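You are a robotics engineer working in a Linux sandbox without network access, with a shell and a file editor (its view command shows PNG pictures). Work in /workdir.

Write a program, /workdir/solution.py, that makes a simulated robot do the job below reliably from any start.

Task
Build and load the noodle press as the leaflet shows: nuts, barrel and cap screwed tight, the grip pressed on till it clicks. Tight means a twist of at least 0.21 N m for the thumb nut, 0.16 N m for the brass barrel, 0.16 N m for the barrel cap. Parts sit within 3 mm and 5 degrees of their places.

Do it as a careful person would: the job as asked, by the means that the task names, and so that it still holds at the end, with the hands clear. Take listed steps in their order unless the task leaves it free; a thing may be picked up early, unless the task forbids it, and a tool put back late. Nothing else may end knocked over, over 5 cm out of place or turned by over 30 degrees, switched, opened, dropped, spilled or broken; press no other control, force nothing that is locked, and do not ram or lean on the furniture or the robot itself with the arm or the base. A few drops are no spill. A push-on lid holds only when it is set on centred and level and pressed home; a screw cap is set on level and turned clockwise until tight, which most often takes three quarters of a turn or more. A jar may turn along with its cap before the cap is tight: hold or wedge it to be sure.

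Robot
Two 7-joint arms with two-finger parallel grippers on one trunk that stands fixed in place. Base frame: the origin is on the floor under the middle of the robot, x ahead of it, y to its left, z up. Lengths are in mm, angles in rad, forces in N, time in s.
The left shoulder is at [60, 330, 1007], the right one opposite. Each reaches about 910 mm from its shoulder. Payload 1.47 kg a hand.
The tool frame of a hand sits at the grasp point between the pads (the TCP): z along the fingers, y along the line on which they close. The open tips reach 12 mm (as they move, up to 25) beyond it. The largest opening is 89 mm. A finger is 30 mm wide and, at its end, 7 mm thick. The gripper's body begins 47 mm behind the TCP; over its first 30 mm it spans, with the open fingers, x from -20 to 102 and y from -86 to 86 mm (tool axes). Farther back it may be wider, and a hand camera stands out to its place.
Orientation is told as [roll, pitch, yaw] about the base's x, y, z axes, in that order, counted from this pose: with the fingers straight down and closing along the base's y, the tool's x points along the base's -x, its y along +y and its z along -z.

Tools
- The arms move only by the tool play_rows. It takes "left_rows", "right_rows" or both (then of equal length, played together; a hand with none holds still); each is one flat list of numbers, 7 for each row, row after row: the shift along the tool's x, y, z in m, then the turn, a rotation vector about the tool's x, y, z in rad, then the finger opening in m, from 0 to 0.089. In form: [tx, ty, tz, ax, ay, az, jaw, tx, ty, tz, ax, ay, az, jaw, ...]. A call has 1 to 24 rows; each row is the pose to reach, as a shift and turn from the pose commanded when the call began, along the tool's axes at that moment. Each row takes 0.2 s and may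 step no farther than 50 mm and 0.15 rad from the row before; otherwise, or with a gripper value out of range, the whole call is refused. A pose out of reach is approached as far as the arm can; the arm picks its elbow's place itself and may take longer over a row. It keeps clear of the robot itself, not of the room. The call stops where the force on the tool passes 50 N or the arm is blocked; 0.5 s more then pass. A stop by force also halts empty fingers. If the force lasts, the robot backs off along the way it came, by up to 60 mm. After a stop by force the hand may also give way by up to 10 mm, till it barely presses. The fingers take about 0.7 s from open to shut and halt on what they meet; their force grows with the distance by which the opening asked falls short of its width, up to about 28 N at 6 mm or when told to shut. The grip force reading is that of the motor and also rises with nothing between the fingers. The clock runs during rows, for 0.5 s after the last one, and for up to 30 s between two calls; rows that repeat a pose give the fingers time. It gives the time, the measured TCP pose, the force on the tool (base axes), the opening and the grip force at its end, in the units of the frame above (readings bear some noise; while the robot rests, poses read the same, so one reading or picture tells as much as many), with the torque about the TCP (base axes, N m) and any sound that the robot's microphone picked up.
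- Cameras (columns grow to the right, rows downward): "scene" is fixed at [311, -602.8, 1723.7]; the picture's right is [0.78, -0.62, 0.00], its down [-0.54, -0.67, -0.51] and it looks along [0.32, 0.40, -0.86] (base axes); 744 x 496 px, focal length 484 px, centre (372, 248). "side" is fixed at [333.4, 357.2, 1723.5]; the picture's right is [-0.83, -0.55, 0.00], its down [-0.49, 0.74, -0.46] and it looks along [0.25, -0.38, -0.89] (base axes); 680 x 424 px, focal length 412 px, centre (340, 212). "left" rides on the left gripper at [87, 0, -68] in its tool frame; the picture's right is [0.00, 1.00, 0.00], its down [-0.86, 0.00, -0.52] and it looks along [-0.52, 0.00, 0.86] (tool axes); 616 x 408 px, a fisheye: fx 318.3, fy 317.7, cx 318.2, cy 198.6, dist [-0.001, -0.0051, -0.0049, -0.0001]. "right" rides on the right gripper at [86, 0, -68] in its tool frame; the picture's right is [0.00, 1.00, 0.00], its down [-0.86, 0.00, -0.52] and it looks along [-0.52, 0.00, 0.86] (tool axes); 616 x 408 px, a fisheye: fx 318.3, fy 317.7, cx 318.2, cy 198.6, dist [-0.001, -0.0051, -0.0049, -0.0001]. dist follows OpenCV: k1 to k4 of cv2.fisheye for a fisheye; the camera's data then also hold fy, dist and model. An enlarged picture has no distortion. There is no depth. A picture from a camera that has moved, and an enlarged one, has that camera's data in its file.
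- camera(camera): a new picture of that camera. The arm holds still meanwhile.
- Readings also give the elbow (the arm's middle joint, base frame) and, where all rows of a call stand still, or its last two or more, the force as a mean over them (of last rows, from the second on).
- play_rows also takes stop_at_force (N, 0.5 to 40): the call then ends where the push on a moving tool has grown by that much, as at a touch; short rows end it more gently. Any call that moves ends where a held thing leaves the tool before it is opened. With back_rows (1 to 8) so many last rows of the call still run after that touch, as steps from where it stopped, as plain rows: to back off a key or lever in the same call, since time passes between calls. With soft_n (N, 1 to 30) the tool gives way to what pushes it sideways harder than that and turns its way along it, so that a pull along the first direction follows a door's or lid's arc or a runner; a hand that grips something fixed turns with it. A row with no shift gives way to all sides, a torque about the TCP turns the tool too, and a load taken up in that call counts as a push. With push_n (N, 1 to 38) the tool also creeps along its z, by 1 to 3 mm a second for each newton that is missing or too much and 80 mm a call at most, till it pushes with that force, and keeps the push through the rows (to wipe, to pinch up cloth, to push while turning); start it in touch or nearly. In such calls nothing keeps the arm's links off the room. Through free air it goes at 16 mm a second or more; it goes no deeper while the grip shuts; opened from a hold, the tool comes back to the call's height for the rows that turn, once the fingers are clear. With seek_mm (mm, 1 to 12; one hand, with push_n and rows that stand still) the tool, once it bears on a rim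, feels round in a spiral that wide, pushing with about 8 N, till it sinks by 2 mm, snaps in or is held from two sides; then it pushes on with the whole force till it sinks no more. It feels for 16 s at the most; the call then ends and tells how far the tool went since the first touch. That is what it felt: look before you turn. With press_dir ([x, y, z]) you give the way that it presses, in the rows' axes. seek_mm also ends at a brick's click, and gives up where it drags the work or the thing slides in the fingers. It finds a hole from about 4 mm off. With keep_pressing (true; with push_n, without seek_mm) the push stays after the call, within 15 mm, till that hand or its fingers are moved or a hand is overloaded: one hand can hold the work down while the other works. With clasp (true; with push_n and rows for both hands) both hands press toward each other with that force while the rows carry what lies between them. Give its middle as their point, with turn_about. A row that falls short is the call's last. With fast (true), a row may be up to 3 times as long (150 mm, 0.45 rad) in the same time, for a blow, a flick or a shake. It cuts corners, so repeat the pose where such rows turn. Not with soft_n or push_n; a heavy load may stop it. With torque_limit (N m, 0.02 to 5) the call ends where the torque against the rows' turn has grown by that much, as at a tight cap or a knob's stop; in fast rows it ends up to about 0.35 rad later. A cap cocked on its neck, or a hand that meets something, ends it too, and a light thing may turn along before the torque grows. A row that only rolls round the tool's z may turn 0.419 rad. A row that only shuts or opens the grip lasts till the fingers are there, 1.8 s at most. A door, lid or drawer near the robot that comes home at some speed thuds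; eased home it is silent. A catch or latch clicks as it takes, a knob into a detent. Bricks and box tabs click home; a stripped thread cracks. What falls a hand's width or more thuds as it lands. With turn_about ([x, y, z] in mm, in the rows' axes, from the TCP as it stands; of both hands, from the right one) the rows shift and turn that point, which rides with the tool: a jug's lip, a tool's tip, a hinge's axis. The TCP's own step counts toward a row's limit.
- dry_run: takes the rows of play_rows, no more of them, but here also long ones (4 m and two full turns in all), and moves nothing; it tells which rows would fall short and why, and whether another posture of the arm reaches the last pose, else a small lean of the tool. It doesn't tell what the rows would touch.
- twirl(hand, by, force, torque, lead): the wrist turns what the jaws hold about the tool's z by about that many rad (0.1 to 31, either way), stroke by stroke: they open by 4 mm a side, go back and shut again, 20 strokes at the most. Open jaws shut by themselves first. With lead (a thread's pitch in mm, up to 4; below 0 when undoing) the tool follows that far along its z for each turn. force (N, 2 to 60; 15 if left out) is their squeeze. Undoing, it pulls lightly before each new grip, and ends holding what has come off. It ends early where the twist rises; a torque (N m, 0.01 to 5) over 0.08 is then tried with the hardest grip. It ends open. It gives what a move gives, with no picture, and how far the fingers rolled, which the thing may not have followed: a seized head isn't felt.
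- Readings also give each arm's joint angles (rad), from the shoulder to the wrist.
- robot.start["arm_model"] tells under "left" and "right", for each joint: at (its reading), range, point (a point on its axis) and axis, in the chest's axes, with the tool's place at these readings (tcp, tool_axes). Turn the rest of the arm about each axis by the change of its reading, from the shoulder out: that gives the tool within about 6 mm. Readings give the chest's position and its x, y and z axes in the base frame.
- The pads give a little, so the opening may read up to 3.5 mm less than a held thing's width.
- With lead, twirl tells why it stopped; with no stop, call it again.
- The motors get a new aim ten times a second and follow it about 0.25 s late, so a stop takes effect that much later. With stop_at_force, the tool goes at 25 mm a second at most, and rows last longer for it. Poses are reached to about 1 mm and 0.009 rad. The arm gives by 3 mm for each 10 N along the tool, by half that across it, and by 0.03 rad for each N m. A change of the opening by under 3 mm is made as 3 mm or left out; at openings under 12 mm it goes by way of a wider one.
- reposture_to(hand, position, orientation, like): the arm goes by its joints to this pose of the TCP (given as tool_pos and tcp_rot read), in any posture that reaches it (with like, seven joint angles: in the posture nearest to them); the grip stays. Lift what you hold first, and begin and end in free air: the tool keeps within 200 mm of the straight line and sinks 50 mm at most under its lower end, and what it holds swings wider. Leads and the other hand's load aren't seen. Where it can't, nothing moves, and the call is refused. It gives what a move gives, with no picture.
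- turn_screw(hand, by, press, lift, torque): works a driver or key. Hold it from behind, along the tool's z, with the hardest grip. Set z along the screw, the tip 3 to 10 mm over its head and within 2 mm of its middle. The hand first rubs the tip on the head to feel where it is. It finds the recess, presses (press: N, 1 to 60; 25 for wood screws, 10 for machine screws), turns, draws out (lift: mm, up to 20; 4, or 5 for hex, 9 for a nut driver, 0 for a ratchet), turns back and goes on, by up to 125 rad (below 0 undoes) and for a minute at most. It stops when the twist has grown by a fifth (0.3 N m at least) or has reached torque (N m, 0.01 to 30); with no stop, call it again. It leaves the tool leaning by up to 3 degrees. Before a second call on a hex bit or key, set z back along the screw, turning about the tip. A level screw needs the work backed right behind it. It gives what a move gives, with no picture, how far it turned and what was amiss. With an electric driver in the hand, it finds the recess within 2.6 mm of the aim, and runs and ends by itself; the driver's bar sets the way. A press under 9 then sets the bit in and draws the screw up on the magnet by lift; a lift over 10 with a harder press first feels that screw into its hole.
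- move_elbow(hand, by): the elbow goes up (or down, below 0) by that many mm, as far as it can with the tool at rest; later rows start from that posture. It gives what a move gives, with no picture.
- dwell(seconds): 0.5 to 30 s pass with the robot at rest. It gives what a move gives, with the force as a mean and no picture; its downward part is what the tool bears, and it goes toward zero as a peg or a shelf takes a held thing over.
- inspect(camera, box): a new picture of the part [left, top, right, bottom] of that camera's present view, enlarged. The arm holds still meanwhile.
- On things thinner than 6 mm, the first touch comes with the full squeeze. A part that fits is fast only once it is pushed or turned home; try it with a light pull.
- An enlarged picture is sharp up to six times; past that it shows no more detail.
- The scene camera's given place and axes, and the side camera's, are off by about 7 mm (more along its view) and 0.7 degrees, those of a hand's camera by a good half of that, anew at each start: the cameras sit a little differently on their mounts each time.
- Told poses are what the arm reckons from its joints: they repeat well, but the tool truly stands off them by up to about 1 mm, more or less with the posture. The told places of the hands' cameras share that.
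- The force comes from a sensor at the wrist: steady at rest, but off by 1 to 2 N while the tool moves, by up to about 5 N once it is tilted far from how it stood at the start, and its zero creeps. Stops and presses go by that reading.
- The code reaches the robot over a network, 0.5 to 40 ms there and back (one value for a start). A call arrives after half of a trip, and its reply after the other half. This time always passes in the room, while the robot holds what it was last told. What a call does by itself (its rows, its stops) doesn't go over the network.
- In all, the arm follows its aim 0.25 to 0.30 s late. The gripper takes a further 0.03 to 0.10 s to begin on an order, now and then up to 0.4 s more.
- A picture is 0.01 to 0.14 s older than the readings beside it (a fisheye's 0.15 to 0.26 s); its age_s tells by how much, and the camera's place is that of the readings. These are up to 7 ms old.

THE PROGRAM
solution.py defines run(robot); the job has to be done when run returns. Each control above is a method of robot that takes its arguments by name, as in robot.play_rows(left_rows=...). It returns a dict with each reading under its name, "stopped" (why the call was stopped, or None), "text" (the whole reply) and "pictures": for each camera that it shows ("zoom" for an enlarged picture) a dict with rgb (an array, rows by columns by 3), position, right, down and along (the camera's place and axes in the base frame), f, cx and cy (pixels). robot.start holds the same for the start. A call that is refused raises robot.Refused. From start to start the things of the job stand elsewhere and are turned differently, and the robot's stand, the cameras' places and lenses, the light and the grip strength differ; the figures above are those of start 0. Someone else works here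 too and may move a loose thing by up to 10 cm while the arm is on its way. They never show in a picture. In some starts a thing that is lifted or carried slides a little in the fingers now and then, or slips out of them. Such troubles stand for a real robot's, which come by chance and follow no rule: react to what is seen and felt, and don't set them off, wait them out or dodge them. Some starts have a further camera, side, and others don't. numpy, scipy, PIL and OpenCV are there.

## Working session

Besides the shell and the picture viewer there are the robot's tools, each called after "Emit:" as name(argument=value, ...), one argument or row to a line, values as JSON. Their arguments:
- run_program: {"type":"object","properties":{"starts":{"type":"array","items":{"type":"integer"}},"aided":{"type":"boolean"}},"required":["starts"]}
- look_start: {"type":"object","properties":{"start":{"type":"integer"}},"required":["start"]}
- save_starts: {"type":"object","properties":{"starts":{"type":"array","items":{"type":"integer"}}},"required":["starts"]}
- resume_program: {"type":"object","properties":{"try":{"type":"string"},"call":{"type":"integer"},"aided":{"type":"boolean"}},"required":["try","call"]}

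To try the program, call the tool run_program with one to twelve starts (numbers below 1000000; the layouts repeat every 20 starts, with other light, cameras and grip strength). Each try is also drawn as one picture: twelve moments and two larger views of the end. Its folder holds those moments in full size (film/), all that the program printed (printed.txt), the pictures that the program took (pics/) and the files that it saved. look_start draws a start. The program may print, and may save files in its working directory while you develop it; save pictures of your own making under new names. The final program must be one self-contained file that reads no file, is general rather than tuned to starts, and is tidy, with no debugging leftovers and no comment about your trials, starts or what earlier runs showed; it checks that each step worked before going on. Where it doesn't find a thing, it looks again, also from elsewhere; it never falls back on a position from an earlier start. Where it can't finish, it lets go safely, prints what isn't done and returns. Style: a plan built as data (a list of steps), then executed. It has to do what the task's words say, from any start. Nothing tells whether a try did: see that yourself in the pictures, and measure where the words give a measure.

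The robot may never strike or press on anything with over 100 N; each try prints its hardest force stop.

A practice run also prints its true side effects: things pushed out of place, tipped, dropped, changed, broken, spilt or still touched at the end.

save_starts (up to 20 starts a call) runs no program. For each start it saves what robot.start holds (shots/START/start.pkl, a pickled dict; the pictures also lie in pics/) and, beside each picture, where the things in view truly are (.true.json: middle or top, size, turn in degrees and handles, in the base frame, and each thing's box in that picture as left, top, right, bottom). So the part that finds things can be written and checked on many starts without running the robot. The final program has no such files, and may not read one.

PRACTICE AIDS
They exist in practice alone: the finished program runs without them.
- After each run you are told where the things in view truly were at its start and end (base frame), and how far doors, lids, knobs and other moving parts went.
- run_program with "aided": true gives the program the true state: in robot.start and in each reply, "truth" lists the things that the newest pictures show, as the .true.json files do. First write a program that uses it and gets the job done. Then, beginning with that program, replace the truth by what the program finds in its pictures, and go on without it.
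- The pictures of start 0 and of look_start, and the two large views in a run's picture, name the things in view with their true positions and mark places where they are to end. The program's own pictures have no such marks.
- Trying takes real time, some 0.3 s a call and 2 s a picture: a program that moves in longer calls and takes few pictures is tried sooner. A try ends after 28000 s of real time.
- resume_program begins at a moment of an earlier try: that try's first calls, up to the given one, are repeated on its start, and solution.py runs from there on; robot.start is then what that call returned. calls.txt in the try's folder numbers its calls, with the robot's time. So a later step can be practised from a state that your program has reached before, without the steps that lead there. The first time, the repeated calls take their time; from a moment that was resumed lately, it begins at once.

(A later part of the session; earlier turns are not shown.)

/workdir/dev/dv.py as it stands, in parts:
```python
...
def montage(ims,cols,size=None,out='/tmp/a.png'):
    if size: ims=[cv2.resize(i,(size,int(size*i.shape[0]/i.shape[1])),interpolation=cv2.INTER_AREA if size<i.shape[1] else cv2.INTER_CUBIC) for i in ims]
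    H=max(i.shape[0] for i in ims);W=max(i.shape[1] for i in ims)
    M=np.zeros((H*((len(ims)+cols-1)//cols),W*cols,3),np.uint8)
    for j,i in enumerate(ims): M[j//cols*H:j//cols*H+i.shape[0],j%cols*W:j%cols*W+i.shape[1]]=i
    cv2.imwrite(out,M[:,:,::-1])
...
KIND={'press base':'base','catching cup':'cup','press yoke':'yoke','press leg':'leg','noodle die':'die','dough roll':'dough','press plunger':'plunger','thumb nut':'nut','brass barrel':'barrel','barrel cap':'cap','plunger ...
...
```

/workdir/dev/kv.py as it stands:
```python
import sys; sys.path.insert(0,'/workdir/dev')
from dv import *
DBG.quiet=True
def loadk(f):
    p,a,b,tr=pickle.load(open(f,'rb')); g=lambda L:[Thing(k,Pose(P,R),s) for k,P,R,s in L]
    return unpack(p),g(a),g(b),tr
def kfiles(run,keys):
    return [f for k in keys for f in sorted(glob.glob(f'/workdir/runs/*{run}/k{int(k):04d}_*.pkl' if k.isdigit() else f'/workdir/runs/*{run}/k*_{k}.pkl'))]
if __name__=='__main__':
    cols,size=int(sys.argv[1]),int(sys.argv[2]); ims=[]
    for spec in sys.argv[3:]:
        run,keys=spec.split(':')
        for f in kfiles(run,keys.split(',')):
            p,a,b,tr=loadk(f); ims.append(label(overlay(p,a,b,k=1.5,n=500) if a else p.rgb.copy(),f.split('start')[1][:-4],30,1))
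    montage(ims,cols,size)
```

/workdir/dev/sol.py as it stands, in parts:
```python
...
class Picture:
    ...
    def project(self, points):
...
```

Emit:
run_program(
  starts=[2,5,8,19],
  aided=true,
)

```text
start 2: the program ran to its end; ended at 592 s after 334 calls; force stops 0; side effects: press leg0 is still touched; picture: runs/022_start2/film.png
truly, at the start (base frame, mm): press base middle [675.0, -150.0, 799.0], turned -90.0 degrees; catching cup middle [794.0, -339.0, 756.0], turned -130.0 degrees; press yoke middle [703.0, 67.0, 750.0], turned -81.0 degrees; press leg middle [616.0, 245.0, 787.0], turned -80.0 degrees; press leg middle [665.0, 253.0, 787.0], turned -80.0 degrees; press leg middle [714.0, 262.0, 787.0], turned -80.0 degrees; noodle die middle [543.0, -101.0, 748.0], turned -107.0 degrees; dough roll middle [789.0, -450.0, 757.0], turned -126.0 degrees; press plunger middle [534.0, -304.0, 783.0], turned 137.0 degrees; thumb nut middle [549.0, 51.0, 748.0], turned -28.0 degrees; thumb nut middle [544.0, 109.0, 748.0], turned 155.0 degrees; thumb nut middle [517.0, 251.0, 748.0], turned -116.0 degrees; brass barrel middle [602.0, -467.0, 767.0], turned 11.0 degrees; barrel cap middle [826.0, -140.0, 748.0], turned -158.0 degrees; plunger grip middle [649.0, -596.0, 755.0], turned 130.0 degrees
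truly, at the end (base frame, mm): 
trouble yoke the left arm did not arrive: stopped in row 6 (left hand): the held thing left the tool; the commanded pose is now the measured one
leg [573. -18. 863.] (belief-truth [ -91.6 -270.8   -9.5] z[750.0, 825.0] yaw -80.0 tilt 0)
leg [565. 182. 870.] (belief-truth [46.4 18.  29.5] z[737.0, 760.0] yaw -48.0 tilt 90)
leg [666.  63. 880.] (belief-truth [103.  -61.1  29.5] z[737.0, 760.0] yaw -173.0 tilt 90)
trouble cup the cup does not stay in its place
barrel [ 564. -441.  849.] (belief-truth [ 24.8 -17.9   0.5] z[740.0, 815.0] yaw 154.0 tilt 0)
trouble cap the cap cannot be taken where it lies
dough [ 553. -564.  853.] (belief-truth [-38.7  32.5  -0.6] z[736.0, 780.0] yaw -126.0 tilt 90)
plunger [ 692. -443.  926.] (belief-truth [-89.5   6.6  30.5] z[716.0, 790.0] yaw 77.0 tilt 103)
die [626.  70. 885.] (belief-truth [-29.5 106.1   0. ] z[740.0, 756.0] yaw 70.0 tilt 180)
grip [ 558. -732.  885.] (belief-truth [-24.  -83.8   0.5] z[740.0, 771.0] yaw -115.0 tilt 180)
nut [548.  29. 872.] (belief-truth [32.7 31.8  0. ] z[740.0, 756.0] yaw -38.0 tilt 180)
trouble nut the fingers met something on their way to the nut
nut [644. 127. 857.] (belief-truth [106.7  19.2   0. ] z[740.0, 756.0] yaw 162.0 tilt 0)

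start 5: the program ran to its end; ended at 578 s after 316 calls; force stops 0; side effects: press leg1 on the floor; picture: runs/022_start5/film.png
truly, at the start (base frame, mm): press base middle [675.0, -100.0, 799.0], turned -90.0 degrees; catching cup middle [869.0, -216.0, 756.0], turned 14.0 degrees; press yoke middle [755.0, 103.0, 750.0], turned -105.0 degrees; press leg middle [649.0, 268.0, 787.0], turned -106.0 degrees; press leg middle [697.0, 254.0, 787.0], turned -106.0 degrees; press leg middle [745.0, 241.0, 787.0], turned -106.0 degrees; noodle die middle [666.0, -354.0, 748.0], turned -168.0 degrees; dough roll middle [825.0, -49.0, 757.0], turned 39.0 degrees; press plunger middle [538.0, -161.0, 783.0], turned -18.0 degrees; thumb nut middle [600.0, -348.0, 748.0], turned 76.0 degrees; thumb nut middle [589.0, 58.0, 748.0], turned 37.0 degrees; thumb nut middle [546.0, 258.0, 748.0], turned -162.0 degrees; brass barrel middle [624.0, -440.0, 767.0], turned 14.0 degrees; barrel cap middle [789.0, -435.0, 748.0], turned -120.0 degrees; plunger grip middle [634.0, -236.0, 755.0], turned -13.0 degrees
truly, at the end (base frame, mm): press base middle [675.0, -100.0, 799.0], turned -90.0 degrees; catching cup middle [782.0, -255.0, 756.0], turned 13.0 degrees; press yoke middle [737.0, 137.0, 750.0], turned -12.0 degrees; press leg middle [605.0, -18.0, 759.0], turned 68.0 degrees; press leg middle [305.0, 139.0, 8.0], turned 174.0 degrees; press leg middle [522.0, 217.0, 748.0], turned -161.0 degrees; noodle die middle [834.0, -297.0, 748.0], turned -4.0 degrees; dough roll middle [573.0, -284.0, 758.0], turned -101.0 degrees; press plunger middle [747.0, 193.0, 759.0], turned 96.0 degrees; thumb nut middle [718.0, -345.0, 748.0], turned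 152.0 degrees; thumb nut middle [682.0, 63.0, 751.0], turned -10.0 degrees; thumb nut middle [682.0, 204.0, 754.0], turned 171.0 degrees; brass barrel middle [529.0, -471.0, 777.0], turned -140.0 degrees; barrel cap middle [773.0, -423.0, 748.0], turned -98.0 degrees; plunger grip middle [688.0, -425.0, 755.0], turned -22.0 degrees; peg board middle [697.0, 254.0, 754.0], turned -106.0 degrees
yoke [703. 117. 836.] (belief-truth [-30.1  -2.4   0. ] z[740.0, 760.0] yaw -12.0 tilt 0)
leg [557. -18. 890.] (belief-truth [-48.2  -0.2  18.5] z[737.0, 782.0] yaw 68.0 tilt 72)
leg [549. 105. 934.] (belief-truth [-55.6 123.5  18.5] z[737.0, 782.0] yaw 68.0 tilt 72)
leg [547. 144. 909.] (belief-truth [ 25.2 -72.9  29.5] z[737.0, 760.0] yaw -161.0 tilt 90)
cup [ 768. -278.  868.] (belief-truth [ 7.3  5.  -0.4] z[740.0, 771.0] yaw 18.0 tilt 0)
barrel [ 556. -453.  874.] (belief-truth [27.5 17.7  0.5] z[740.0, 815.0] yaw -140.0 tilt 0)
cap [ 729. -441.  859.] (belief-truth [-44.2 -18.2   0. ] z[740.0, 756.0] yaw -98.0 tilt 0)
dough [ 528. -275.  849.] (belief-truth [-44.6   8.7  -0.6] z[736.0, 780.0] yaw -101.0 tilt 90)
plunger [649. 179. 924.] (belief-truth [-93.6 -20.1  24.5] z[729.0, 788.0] yaw 104.0 tilt 93)
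die [ 699. -339.  844.] (belief-truth [-135.2  -41.9    0. ] z[740.0, 756.0] yaw -4.0 tilt 180)
grip [ 677. -442.  836.] (belief-truth [-11.  -16.7   0.5] z[740.0, 771.0] yaw -22.0 tilt 0)
nut [552. 273. 882.] (belief-truth [-129.6   68.5   -6. ] z[734.0, 773.0] yaw 171.0 tilt 90)
nut [613.  85. 840.] (belief-truth [-69.5  22.3  -3. ] z[732.0, 771.0] yaw -10.0 tilt 45)
nut [ 685. -330.  833.] (belief-truth [-32.7  15.1   0. ] z[740.0, 756.0] yaw 152.0 tilt 0)

start 8: the program ran to its end; ended at 533 s after 313 calls; force stops 0; side effects: press nut2 on the floor; picture: runs/022_start8/film.png
truly, at the start (base frame, mm): press base middle [675.0, -150.0, 799.0], turned -90.0 degrees; catching cup middle [865.0, -168.0, 756.0], turned 13.0 degrees; press yoke middle [698.0, 58.0, 750.0], turned -138.0 degrees; press leg middle [618.0, 233.0, 787.0], turned -106.0 degrees; press leg middle [666.0, 220.0, 787.0], turned -106.0 degrees; press leg middle [714.0, 206.0, 787.0], turned -106.0 degrees; noodle die middle [565.0, -329.0, 748.0], turned -130.0 degrees; dough roll middle [889.0, -281.0, 757.0], turned 161.0 degrees; press plunger middle [543.0, -534.0, 783.0], turned -85.0 degrees; thumb nut middle [529.0, -226.0, 748.0], turned -148.0 degrees; thumb nut middle [531.0, 34.0, 748.0], turned 40.0 degrees; thumb nut middle [868.0, -79.0, 748.0], turned 75.0 degrees; brass barrel middle [639.0, -443.0, 767.0], turned 70.0 degrees; barrel cap middle [805.0, -550.0, 748.0], turned 84.0 degrees; plunger grip middle [730.0, -367.0, 755.0], turned -36.0 degrees
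truly, at the end (base frame, mm): press base middle [675.0, -150.0, 799.0], turned -90.0 degrees; catching cup middle [570.0, -723.0, 756.0], turned -18.0 degrees; press yoke middle [703.0, 26.0, 750.0], turned -149.0 degrees; press leg middle [542.0, -80.0, 777.0], turned -174.0 degrees; press leg middle [523.0, 149.0, 748.0], turned -127.0 degrees; press leg middle [539.0, -30.0, 748.0], turned -155.0 degrees; noodle die middle [582.0, -358.0, 760.0], turned -138.0 degrees; dough roll middle [627.0, -379.0, 759.0], turned 157.0 degrees; press plunger middle [584.0, -535.0, 783.0], turned -58.0 degrees; thumb nut middle [606.0, -503.0, 748.0], turned 52.0 degrees; thumb nut middle [497.0, -592.0, 748.0], turned -137.0 degrees; thumb nut middle [338.0, 258.0, 8.0], turned 61.0 degrees; brass barrel middle [879.0, -490.0, 767.0], turned -97.0 degrees; barrel cap middle [663.0, -623.0, 748.0], turned 35.0 degrees; plunger grip middle [503.0, -313.0, 759.0], turned -47.0 degrees; olive oil bottle middle [206.0, 1073.0, 1035.0], turned -62.0 degrees
yoke [673.  55. 863.] (belief-truth [-20.6  13.6   0. ] z[740.0, 760.0] yaw -149.0 tilt 0)
leg [539. -79. 849.] (belief-truth [-2.6  0.9  0.5] z[740.0, 815.0] yaw -174.0 tilt 0)
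leg [545. 105. 889.] (belief-truth [ 24.9 -40.3  29.5] z[737.0, 760.0] yaw -131.0 tilt 90)
leg [552. -52. 910.] (belief-truth [10.2 28.4  0.5] z[740.0, 815.0] yaw -174.0 tilt 0)
cup [ 565. -720.  885.] (belief-truth [-4.9  3.1 -0.4] z[740.0, 771.0] yaw -18.0 tilt 0)
cap [ 660. -610.  819.] (belief-truth [-2.9 13.1  0. ] z[740.0, 756.0] yaw 35.0 tilt 0)
dough [ 646. -341.  868.] (belief-truth [18.7 37.5 -1.6] z[733.0, 784.0] yaw 157.0 tilt 90)
plunger [ 568. -528.  863.] (belief-truth [-16.8   4.5   0.5] z[740.0, 827.0] yaw -61.0 tilt 0)
die [ 560. -332.  862.] (belief-truth [-21.9  25.5 -12. ] z[739.0, 781.0] yaw -138.0 tilt 90)
grip [ 552. -448.  835.] (belief-truth [  49.4 -134.7   -3.5] z[726.0, 791.0] yaw -47.0 tilt 59)
nut [ 557. -613.  886.] (belief-truth [ 60.  -21.3   0. ] z[740.0, 756.0] yaw -137.0 tilt 0)
nut [534.  40. 845.] (belief-truth [  5.4 265.7   0. ] z[740.0, 756.0] yaw -148.0 tilt 0)
barrel [ 691. -495.  834.] (belief-truth [-187.8   -5.4   10.5] z[728.0, 805.0] yaw -97.0 tilt 94)
nut [ 635. -437.  842.] (belief-truth [28.8 66.5  0. ] z[740.0, 756.0] yaw 52.0 tilt 0)

start 19: the program ran to its end; ended at 585 s after 318 calls; force stops 0; side effects: none; picture: runs/022_start19/film.png
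truly, at the start (base frame, mm): press base middle [677.0, -149.0, 799.0], turned -89.0 degrees; catching cup middle [872.0, -284.0, 756.0], turned 23.0 degrees; press yoke middle [732.0, 94.0, 750.0], turned -175.0 degrees; press leg middle [578.0, 229.0, 787.0], turned -64.0 degrees; press leg middle [622.0, 251.0, 787.0], turned -64.0 degrees; press leg middle [667.0, 273.0, 787.0], turned -64.0 degrees; noodle die middle [531.0, -52.0, 748.0], turned -137.0 degrees; dough roll middle [880.0, -107.0, 757.0], turned -111.0 degrees; press plunger middle [686.0, -475.0, 783.0], turned -174.0 degrees; thumb nut middle [788.0, -19.0, 748.0], turned -141.0 degrees; thumb nut middle [536.0, 28.0, 748.0], turned -158.0 degrees; thumb nut middle [572.0, 104.0, 748.0], turned 140.0 degrees; brass barrel middle [634.0, -559.0, 767.0], turned 39.0 degrees; barrel cap middle [565.0, -296.0, 748.0], turned 133.0 degrees; plunger grip middle [643.0, -316.0, 755.0], turned -92.0 degrees
truly, at the end (base frame, mm): 
yoke [701. 130. 875.] (belief-truth [-95.3  37.    0. ] z[740.0, 760.0] yaw -168.0 tilt 0)
leg [642.   1. 927.] (belief-truth [ 78.  -63.   29.5] z[737.0, 760.0] yaw 30.0 tilt 90)
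leg [601. -37. 859.] (belief-truth [ 68.6 -13.2  29.5] z[737.0, 760.0] yaw 102.0 tilt 90)
leg [559. 149. 876.] (belief-truth [-6.4 84.6 29.5] z[737.0, 760.0] yaw 30.0 tilt 90)
cup [ 720. -385.  849.] (belief-truth [-2.6  5.5 -0.4] z[740.0, 771.0] yaw 51.0 tilt 0)
trouble barrel the right arm did not arrive: stopped in row 6 (right hand): the held thing left the tool; the commanded pose is now the measured one
cap [ 561. -436.  881.] (belief-truth [  4.  -44.4   0. ] z[740.0, 756.0] yaw -11.0 tilt 180)
dough [ 585. -573.  877.] (belief-truth [-14.8 -31.1  -0.6] z[736.0, 780.0] yaw -25.0 tilt 90)
plunger [ 561. -272.  905.] (belief-truth [-14.    0.1   0.5] z[740.0, 827.0] yaw -170.0 tilt 0)
trouble die the fingers met something on their way to the die
grip [ 681. -482.  864.] (belief-truth [ 76.8 -18.5   0.5] z[740.0, 771.0] yaw 52.0 tilt 180)
trouble nut the fingers met something on their way to the nut
nut [ 561. -478.  830.] (belief-truth [ -0.3  -0.7 -82. ] z[812.0, 849.0] yaw 95.0 tilt 62)
nut [ 667. -628.  884.] (belief-truth [ 105.6 -151.3  -82. ] z[812.0, 849.0] yaw 95.0 tilt 62)
```

```bash
cd /workdir; ls runs/022_start8 | head -80; cat dev/dv.py; cat dev/mos.py; cat dev/det.py
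```

```text
calls.txt
film
film.png
k0007_survey.pkl
k0013_survey.pkl
k0020_glance.pkl
k0033_cal0.pkl
k0033_cal1.pkl
k0033_cal2.pkl
k0033_cal3.pkl
k0033_cal4.pkl
k0033_cal5.pkl
k0033_cal6.pkl
k0035_glance.pkl
k0036_measure.pkl
k0038_measure.pkl
k0043_hold.pkl
k0050_glance.pkl
k0051_measure.pkl
k0053_measure.pkl
k0058_hold.pkl
k0065_glance.pkl
k0066_measure.pkl
k0068_measure.pkl
k0073_hold.pkl
k0080_glance.pkl
k0081_measure.pkl
k0083_measure.pkl
k0088_hold.pkl
k0100_glance.pkl
k0113_cal0.pkl
k0113_cal1.pkl
k0113_cal2.pkl
k0113_cal3.pkl
k0113_cal4.pkl
k0113_cal5.pkl
k0113_cal6.pkl
k0116_glance.pkl
k0117_measure.pkl
k0119_measure.pkl
k0124_hold.pkl
k0131_glance.pkl
k0132_measure.pkl
k0134_measure.pkl
k0139_hold.pkl
k0146_glance.pkl
k0147_measure.pkl
k0149_measure.pkl
k0156_hold.pkl
k0163_glance.pkl
k0164_measure.pkl
k0166_measure.pkl
k0171_hold.pkl
k0178_glance.pkl
k0179_measure.pkl
k0181_measure.pkl
k0186_hold.pkl
k0193_glance.pkl
k0194_measure.pkl
k0196_measure.pkl
k0201_hold.pkl
k0211_glance.pkl
k0212_measure.pkl
k0214_measure.pkl
k0219_hold.pkl
k0230_glance.pkl
k0231_measure.pkl
k0233_measure.pkl
k0238_hold.pkl
k0246_glance.pkl
k0247_measure.pkl
k0249_measure.pkl
k0254_hold.pkl
k0261_glance.pkl
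k0262_measure.pkl
k0264_measure.pkl
k0269_hold.pkl
k0284_after.pkl
k0291_after.pkl
k0294_wide.pkl
import sys,pickle,glob,time,json; sys.path.insert(0,'/workdir/dev')
from sol import *
import sol
np.set_printoptions(precision=2,suppress=True,linewidth=170,legacy='1.25')
def unpack(d):
    data=dict(d['data']); data['rgb']=cv2.imdecode(data['rgb'],1); p=Picture(data)
    p.raw=p.pose; p.pose=Pose(*d['pose']); p.tool=d['tool'] and Pose(*d['tool']); p.gap=d['gap']; p.close_up=p.tool is not None and 'model' not in data; return p
def loadpic(f):
    c=json.load(open(f.replace('.png','.json'))); c['rgb']=cv2.imread(f)[:,:,::-1].copy(); return Picture(c)
def montage(ims,cols,size=None,out='/tmp/a.png'):
    if size: ims=[cv2.resize(i,(size,int(size*i.shape[0]/i.shape[1])),interpolation=cv2.INTER_AREA if size<i.shape[1] else cv2.INTER_CUBIC) for i in ims]
    H=max(i.shape[0] for i in ims);W=max(i.shape[1] for i in ims)
    M=np.zeros((H*((len(ims)+cols-1)//cols),W*cols,3),np.uint8)
    for j,i in enumerate(ims): M[j//cols*H:j//cols*H+i.shape[0],j%cols*W:j%cols*W+i.shape[1]]=i
    cv2.imwrite(out,M[:,:,::-1])
def label(im,t,y=16,s=0.55): 
    cv2.putText(im,t,(3,y),0,s,(0,0,0),3); cv2.putText(im,t,(3,y),0,s,(255,255,0),1); return im
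KIND={'press base':'base','catching cup':'cup','press yoke':'yoke','press leg':'leg','noodle die':'die','dough roll':'dough','press plunger':'plunger','thumb nut':'nut','brass barrel':'barrel','barrel cap':'cap','plunger grip':'grip','peg board':'rack'}
def truth_thing(t):
    k=KIND[t['name']]; c=np.array(t['centre'],float)
    R=turn(UP*rad(t['yaw']+90))
    if t['tilt']>5: R=turn(UP*rad(t['yaw']))@turn([0,rad(t['tilt']),0])
    p=c-R[:,2]*HEIGHT[k]/2
    if k=='yoke': p=p-18*R[:,0]
    if t['tilt']<1: p[2]=t['foot_top_z'][0]
    return Thing(k,Pose(p,R))
def overlay(pic,things,others=(),k=1,n=900,crop=False,im=None):
    im=cv2.resize(pic.rgb,None,fx=k,fy=k,interpolation=cv2.INTER_CUBIC) if im is None else im
    o=Outline(pic,things,others,n)
    for u in (o.pixels+0.5)*k-0.5: cv2.circle(im,(int(round(u[0])),int(round(u[1]))),0 if k<1.5 else 1,(0,255,0) if things[0].kind in('base','yoke') else (255,0,255),-1)
    if crop and len(o.pixels):
        lo=o.pixels.min(0)*k; hi=o.pixels.max(0)*k; c=(lo+hi)/2; h=max(hi-lo)/2*1.12
        im=cv2.getRectSubPix(im,(int(2*h),int(2*h)),(float(int(c[0])),float(int(c[1]))))
    return im
import sys; sys.path.insert(0,'/workdir/dev')
from dv import *
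def truths(s):
    T={}
    for f in glob.glob(f'/workdir/shots/{s%20}/pics/*.true.json'):
        for t in json.load(open(f))['things']:
            if t['name'] in KIND: T[t['name'],tuple(t['centre'])]=t
    return sorted([truth_thing(t) for t in T.values()],key=lambda t:list(SHAPES).index(t.kind))
def mosaics(cam='scene'):
    for d in sorted(glob.glob('/workdir/runs/00[68]_start*/data.pkl')):
        D=pickle.load(open(d,'rb')); s=int(d.split('start')[1].split('/')[0])
        if cam in D: yield s,unpack(D[cam]),Table(unpack(D['first'] if 'first' in D else D['start']['scene'])),truths(s)
if __name__=='__main__':
    ims=[]
    for s,p,T,th in mosaics():
        th=sweep(p,[t for t in th if t.kind!='rack'],[SLIDE_X,SLIDE_Y],[35,35])
        for k in SHAPES:
            if k=='rack': continue
            L=[t for t in th if t.kind==k]; t=L[len(L)//2]; u=p.project(t.middle); h=int((80 if k=='leg' else RADIUS[k]+22)*2*p.scale(t.middle))
            ims.append(cv2.getRectSubPix(p.rgb,(h,h),tuple(map(float,u))))
    montage(ims,11,100)
import sys; sys.path.insert(0,'/workdir/dev')
from mos import *
R={k:([],[]) for k in MAIN_COLOUR}
for cam in sys.argv[1:]:
  for s,p,T,th in mosaics(cam):
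    t0=time.time(); legs=[t for t in th if t.kind=='leg']
    th=[t for t in th if t.kind!='rack']+[Thing('rack',Pose(flat(sum(l.pose.p for l in legs)/3)+UP*740,turn(UP*bearing(legs[0].pose.p-legs[1].pose.p))))]
    th=sweep(p,th,[SLIDE_X,SLIDE_Y],[35,35])
    places=T.place(*np.meshgrid(np.arange(-60,560,4),np.arange(T.ends[0]-60,T.ends[1]+60,4)))
    ok=lambda P:T.margin(P)>-10 and T.leaflet_distance(P[None])[0]>0
    known=[]; msg=''
    for k in MAIN_COLOUR:
        if k=='leg':
            rack=[t for t in known if t.kind=='rack']
            F=[match(p,[Thing('leg',rack[0].pose@g)],4,0,known)[0] for g in PEGS] if rack else []
        else: F=spot(p,k,places,ok,known,7 if k=='nut' else 3)
        n=0
        for f in F:
            e=min(span(f.middle-t.middle) for t in th if t.kind==k)
            if e<15 and not any(span(f.middle-t.middle)<10 and t.kind==k for t in known):
                known.append(f); R[k][0].append((round(f.score,2),s)); n+=1
                if k in SYMMETRY:
                    a=np.degrees(wrap(bearing(f.pose.R[:,0])-bearing([t for t in th if t.kind==k][0].pose.R[:,0]),SYMMETRY[k]))
                    if abs(a)>4: msg+=f' {k} yaw {a:.0f}'
            elif e>15: R[k][1].append((round(f.score,2),s,min(th,key=lambda t:span(t.middle-f.middle)).kind[:3]))
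        if n<sum(t.kind==k for t in th): msg+=' miss '+k
    if msg: print(cam,s,round(time.time()-t0,1),msg)
for k,(a,b) in R.items(): print(k,sorted(a)[:5],'|',sorted(b)[::-1][:4])
```

```bash
cd /workdir/dev; export OMP_NUM_THREADS=1; python kv.py 8 200 022_start2:close 022_start5:close 022_start8:close 022_start19:close; ls ../runs/022*/k*_after.pkl
```

```text
../runs/022_start19/k0276_after.pkl
../runs/022_start19/k0285_after.pkl
../runs/022_start2/k0294_after.pkl
../runs/022_start2/k0301_after.pkl
../runs/022_start5/k0278_after.pkl
../runs/022_start5/k0287_after.pkl
../runs/022_start8/k0284_after.pkl
../runs/022_start8/k0291_after.pkl
```

View /tmp/a.png

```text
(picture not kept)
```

```bash
cd /workdir/dev; export OMP_NUM_THREADS=1; cat > /tmp/v.py <<'EOF'
from kv import *
ims=[]
for f in ['022_start2/k0294','022_start5/k0278','022_start8/k0284','022_start19/k0276']:
    p,_,_,tr=loadk(f'/workdir/runs/{f}_after.pkl')
    P=np.array([t['centre'] for t in tr if t['name'] in KIND and t['centre'][2]>700],float); u=p.project(P); lo=np.maximum(u.min(0)-50,0).astype(int); hi=(u.max(0)+50).astype(int)
    ims.append(p.rgb[lo[1]:hi[1],lo[0]:hi[0]].copy()); print(f,len(P),ims[-1].shape)
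montage(ims,2,700)
EOF
PYTHONPATH=. python /tmp/v.py
```

```text
Traceback (most recent call last):
  File "/tmp/v.py", line 1, in <module>
    from kv import *
  File "/workdir/dev/kv.py", line 2, in <module>
    from dv import *
  File "/workdir/dev/dv.py", line 2, in <module>
    from sol import *
  File "/workdir/dev/sol.py", line 10, in <module>
    import cv2
ModuleNotFoundError: No module named 'cv2'
```

View /tmp/a.png

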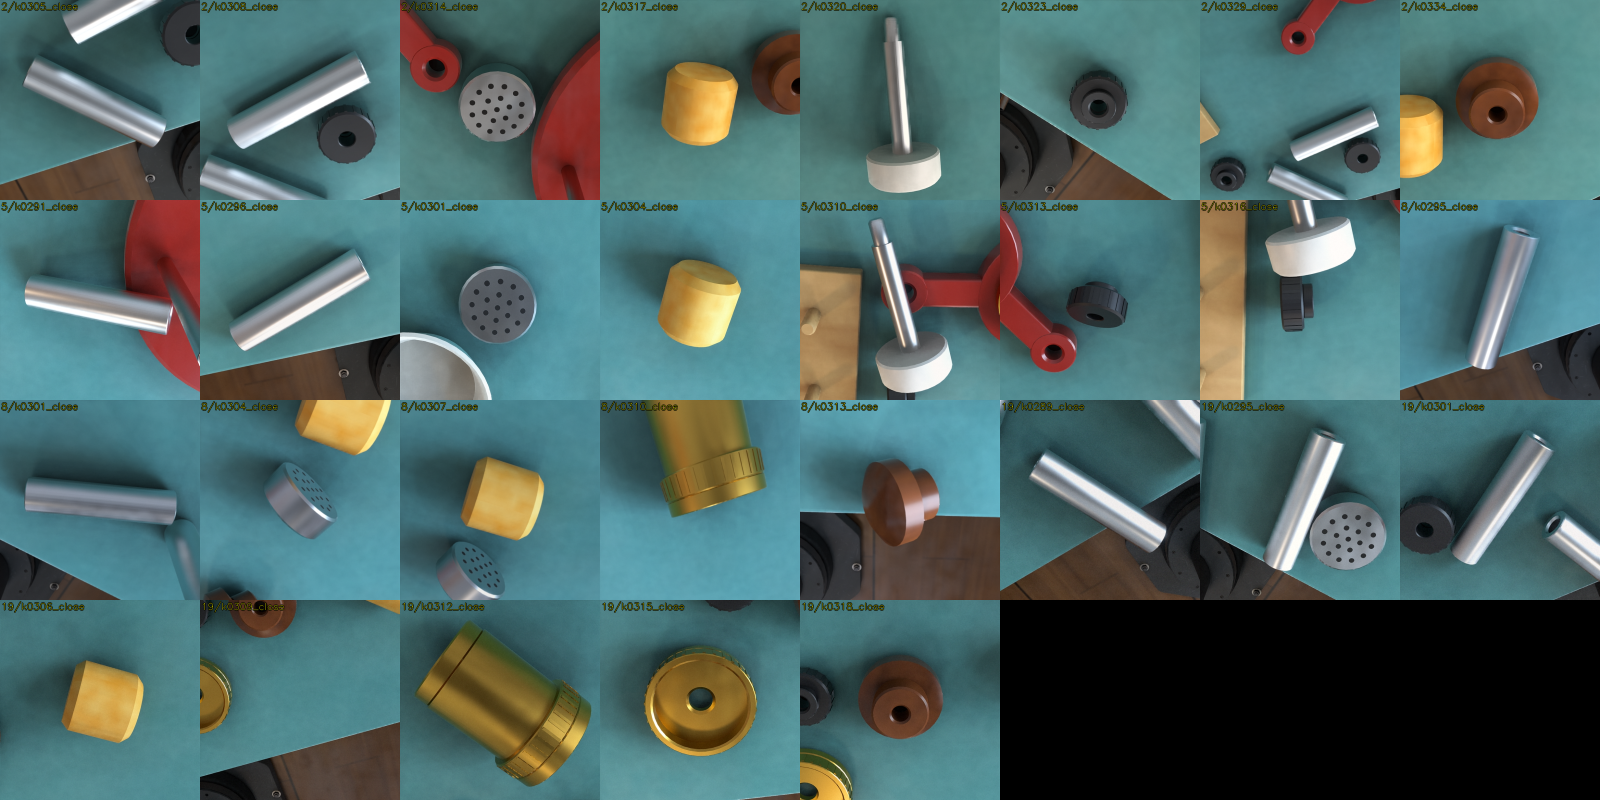

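```bash
cd /workdir/dev; export OMP_NUM_THREADS=1; python - < /tmp/v.py
```

```text
022_start2/k0294 15 (1042, 676, 3)
022_start5/k0278 14 (943, 679, 3)
022_start8/k0284 14 (1071, 616, 3)
022_start19/k0276 15 (814, 728, 3)
```

View /tmp/a.png

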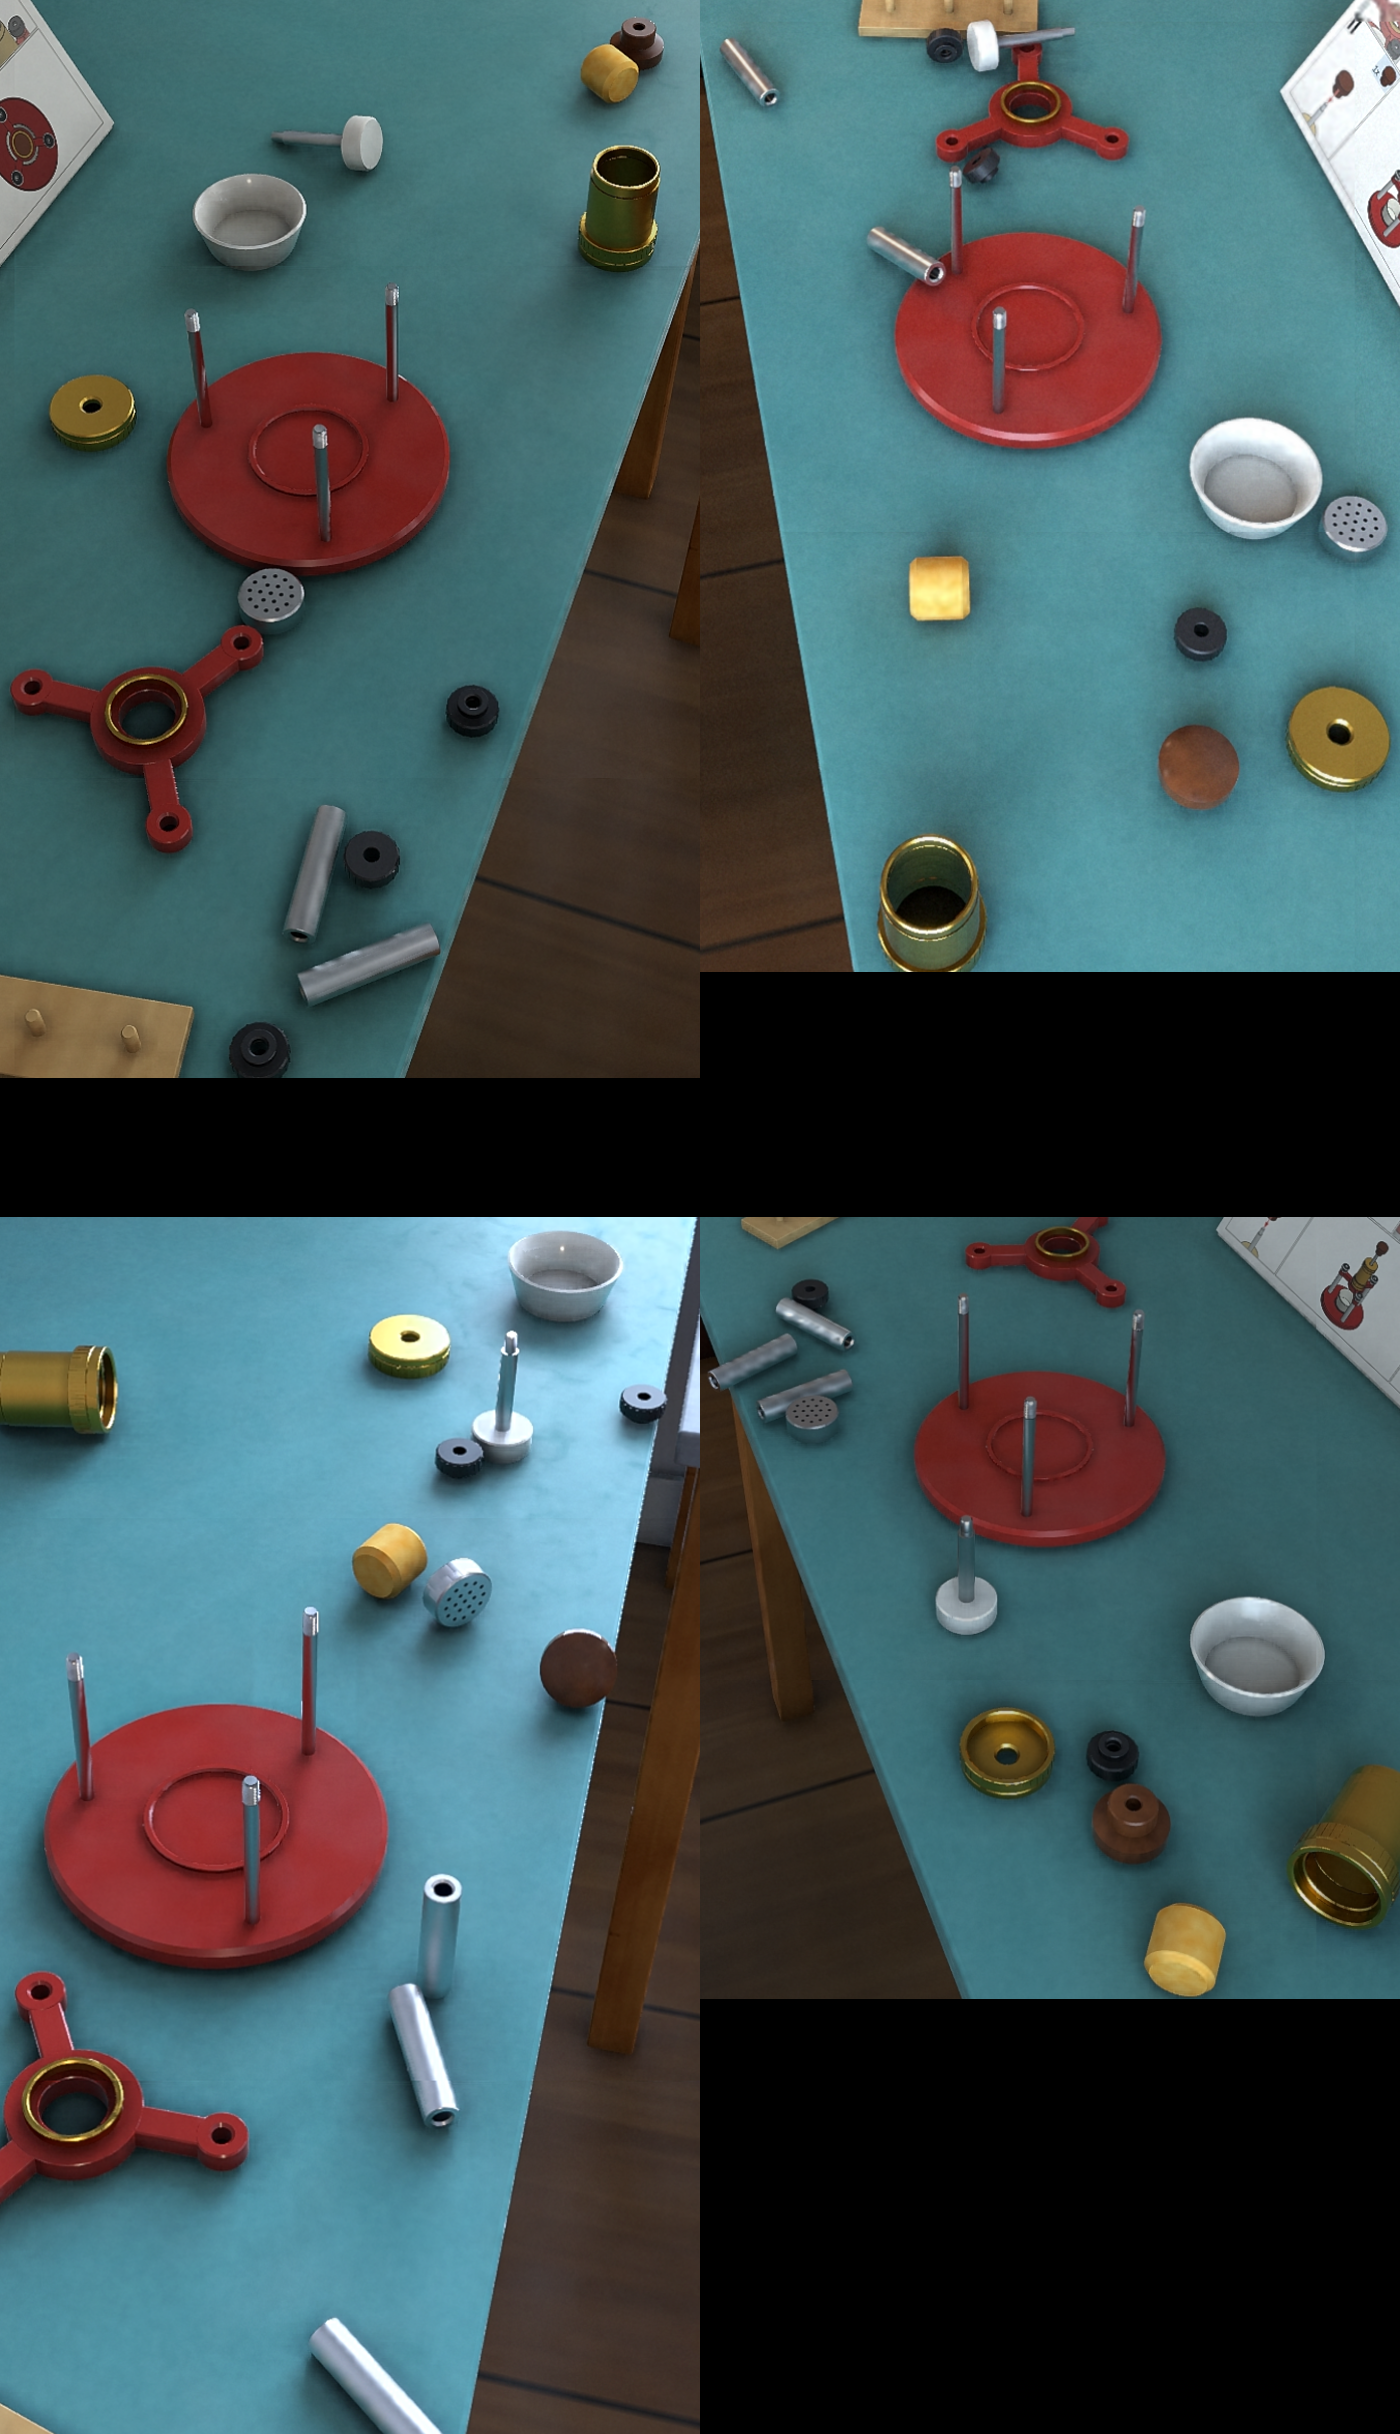

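```bash
cd /workdir/runs; grep -h -B3 "held thing left" 01[89]*/log.txt 022*/log.txt | cut -c1-170 | grep -v TROUBLE | head -70
```

```text
[639 1150s]   travel right [ 658. -364.  781.] joints [ 0.29  0.7  -0.42  1.66  0.36  0.85 -0.22] off [-0.7  0.5 -0.4]
[640 1150s]   measure cap [0.2 0.4] 0.51 (belief-truth [0.9 0.4 0. ] z[740.0, 756.0] yaw -161.0 tilt 0)
[643 1158s]    > play_rows heard: thud | stopped in row 20 (right hand): the held thing left the tool; the commanded pose is now the measured one
--
[730 1247s]   update base [1.2 1.3] 0.59
[731 1247s]   measure cap [-1.3 -1.3] 0.73 (belief-truth [-1.1  1.1 -0.6] z[914.0, 930.0] yaw 73.0 tilt 0)
[734 1255s]    > play_rows stopped in row 5 (right hand): the held thing left the tool; the commanded pose is now the measured one
--
[520 924s]   travel right [ 548. -437.  842.] joints [-0.17  0.26 -0.04  2.09  0.02  0.79 -0.01] off [ 0.3 -0.3  0.1]
[521 924s]   measure barrel [0.4 0.3] 0.56 (belief-truth [ 0.2 -0.1  0.5] z[740.0, 815.0] yaw -46.0 tilt 0)
[523 927s]   grasp barrel gap 48.1 grip 28.0 force [0.8 0.1 0.6] off [ 0.05 -0.36  0.3 ]
[525 930s]    > play_rows stopped in row 5 (right hand): the held thing left the tool; the commanded pose is now the measured one
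[525 930s]   missed [ 0.2  -0.04 -0.2 ] [ 0.  0. -0.] stopped in row 5 (right hand): the held thing left the tool; the commanded pose is now the measured one [ 0.5 -0.4  
--
[632 1148s]   measure dough [ 0.1 -0.1] 0.85 (belief-truth [ 0.3 -0.4  0.4] z[740.0, 775.0] yaw 97.0 tilt 0)
[633 1152s]   travel right [533.  56. 804.] joints [ 0.2   0.76  0.62  1.58 -0.51  0.97  0.3 ] off [-1.  -0.4 -0.5]
[634 1152s]   measure dough [ 0.5 -0.1] 0.64 (belief-truth [ 0.8 -0.5  0.4] z[740.0, 775.0] yaw 97.0 tilt 0)
[636 1155s]    > play_rows stopped in row 1 (right hand): the held thing left the tool; the commanded pose is now the measured one
--
[646 1159s]   measure dough [-0.3  0. ] 0.89 (belief-truth [-0.5  0.3  0.4] z[740.0, 775.0] yaw 34.0 tilt 0)
[647 1161s]   travel right [ 594. -546.  804.] joints [-0.16  0.56 -0.25  1.77  0.18  0.83 -0.12] off [-0.3  0.3  0.3]
[648 1161s]   measure dough [0.5 0.1] 0.89 (belief-truth [-0.   0.4  0.4] z[740.0, 775.0] yaw 34.0 tilt 0)
[650 1164s]    > play_rows stopped in row 1 (right hand): the held thing left the tool; the commanded pose is now the measured one
--
[606 1075s]   measure dough [-0.4 -0.2] 0.88 (belief-truth [ 0.2 -0.7  0.4] z[740.0, 775.0] yaw 161.0 tilt 0)
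[607 1077s]   travel right [ 884. -282.  809.] joints [ 0.03  1.22  0.07  0.79 -0.09  0.62  0.04] off [-0.3  0.6 -0.6]
[608 1077s]   measure dough [-0.3 -0.3] 0.86 (belief-truth [-0.2 -1.   0.4] z[740.0, 775.0] yaw 161.0 tilt 0)
[610 1080s]    > play_rows stopped in row 1 (right hand): the held thing left the tool; the commanded pose is now the measured one
--
[32 91s]   travel right [ 851. -102.  790.] joints [ 0.32  1.23  0.04  0.84 -0.75  0.59  1.11] off [-0.2  0.8  0.1]
[33 91s]   measure die [ 0.1 -0.2] 0.85 (belief-truth [ 1.8 -0.2  0. ] z[740.0, 756.0] yaw -14.0 tilt 0)
[35 93s]   grasp die gap 39.9 grip 28.0 force [-0.2 -0.3 -0.1] off [-0.4   0.4   0.92]
[36 95s]    > play_rows stopped in row 5 (right hand): the held thing left the tool; the commanded pose is now the measured one
[36 95s]   missed [ 0.54 -0.47 -0.98] [-0. -0.  0.] stopped in row 5 (right hand): the held thing left the tool; the commanded pose is now the measured one [ 0.2 -0.1  0.
--
[613 1101s]   travel right [ 569. -468.  804.] joints [ 0.37  0.52 -0.68  1.98  0.45  0.79 -0.31] off [ 0.6 -0.1  0.4]
[614 1101s]   measure dough [-0.4 -0. ] 0.89 (belief-truth [ 0.8 -0.   0.4] z[740.0, 775.0] yaw -162.0 tilt 0)
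[616 1104s]   grasp dough gap 31.5 grip 18.3 force [-1.   0.   1.8] off [ 0.04  0.29 -0.44]
[617 1105s]    > play_rows stopped in row 2 (right hand): the held thing left the tool; the commanded pose is now the measured one
[617 1105s]   missed [-0.45 -0.34 14.7 ] [ 0. -0. -0.] stopped in row 2 (right hand): the held thing left the tool; the commanded pose is now the measured one [-0.2 -0.2 
--
[38 90s]   update nut [ 1.6 -0.7] 0.76
[40 93s]   hold dough gap 33.9 [0.65 0.15 0.13] 2.3 q 0.13 [ 0.1  -0.04 -3.71] -3.3 q 0.34 col 0.86 (belief-truth [-0.5  2.   0.2] z[770.0, 805.0] yaw 79.0 tilt 0)
[41 95s]   lower: above 4.1 aside [ 1.09 -0.09] push [-0.6  0.   0.1] False
[42 97s]    > play_rows stopped in row 6 (left hand): the held thing left the tool; the commanded pose is now the measured one
--
[406 742s]   measure nut [-0.1  0.6] 0.62 (belief-truth [-1.3  1.1  0. ] z[740.0, 756.0] yaw -156.0 tilt 0)
[408 744s]   grasp nut gap 27.7 grip 28.6 force [-0.3  0.7 -0.2] off [0.11 0.07 0.24]
[411 748s]   hold nut gap 27.7 [-0.6   0.13 -0.85] -2.3 q 0.76 [-0.62  0.13 -0.88] -2.4 q 0.75 col 0.72 (belief-truth [-1.4  1.2  0.2] z[800.0, 816.0] yaw -156.0 tilt 0)
[412 750s]    > play_rows heard: thud | stopped in row 8 (left hand): the held thing left the tool; the commanded pose is now the measured one
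[412 750s]   missed [ -30.61 -253.21  -11.85] [ 0.11  0.   -0.31] stopped in row 8 (left hand): the held thing left the tool; the commanded pose is now the measured one [
--
[184 346s]   measure yoke [-0.   0.2] 0.77 (belief-truth [-0.9  0.7  0. ] z[740.0, 760.0] yaw 104.0 tilt 0)
[185 349s]   travel left [810. 167. 787.] joints [ 0.06  1.13  0.38  0.96 -0.65  0.85  0.8 ] off [-0.  -0.   0.5]
[186 349s]   measure yoke [0.3 0.3] 0.71 (belief-truth [-0.6  1.1  0. ] z[740.0, 760.0] yaw 104.0 tilt 0)
[188 352s]    > play_rows stopped in row 1 (left hand): the held thing left the tool; the commanded pose is now the measured one
--
[334 643s]   measure nut [ 0.5 -0.2] 0.59 (belief-truth [-0.9  0.3  0. ] z[740.0, 756.0] yaw -46.0 tilt 0)
[336 646s]   grasp nut gap 29.7 grip 28.1 force [-0.2  0.3  0.2] off [ 0.12 -0.15  0.14]
[339 649s]   hold nut gap 29.7 [-0.21 -0.26 -0.01] 0.4 q 0.67 [-0.75 -0.21 -0.34] -2.6 q 0.79 col 0.8 (belief-truth [-0.4 -0.   0.1] z[800.0, 816.0] yaw -46.0 tilt 1)
[340 652s]    > play_rows stopped in row 7 (left hand): the held thing left the tool; the commanded pose is now the measured one
[340 652s]   missed [  28.8  -172.04   10.16] [ 0.08  0.   -0.23] stopped in row 7 (left hand): the held thing left the tool; the commanded pose is now the measured one [
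--
[354 662s]   measure nut [1.2 0.3] 0.34 (belief-truth [-105.4    0.7  -60. ] z[800.0, 816.0] yaw -46.0 tilt 1)
[356 665s]   grasp nut gap 28.1 grip 27.7 force [-0.3  0.1 -0.1] off [ 0.07 -0.11 -0.51]
[359 668s]   hold nut gap 28.1 [-0.93 -0.26 -0.93] -4.0 q 0.39 [-1.7  -0.09 -3.73] 4.8 q 0.63 col 0.82 (belief-truth [ 2.  -0.2 -0. ] z[800.0, 816.0] yaw 149.0 tilt 180)
[360 670s]    > play_rows heard: thud | stopped in row 6 (left hand): the held thing left the tool; the commanded pose is now the measured one
[360 670s]   missed [ -29.72 -149.47   -4.99] [ 0.04 -0.   -0.21] stopped in row 6 (left hand): the held thing left the tool; the commanded pose is now the measured one [
--
[127 246s]   travel right [ 636. -557.  824.] joints [-0.56  0.67  0.24  1.54 -0.18  0.96 -0.95] off [ 0.1  0.1 -0.7]
```

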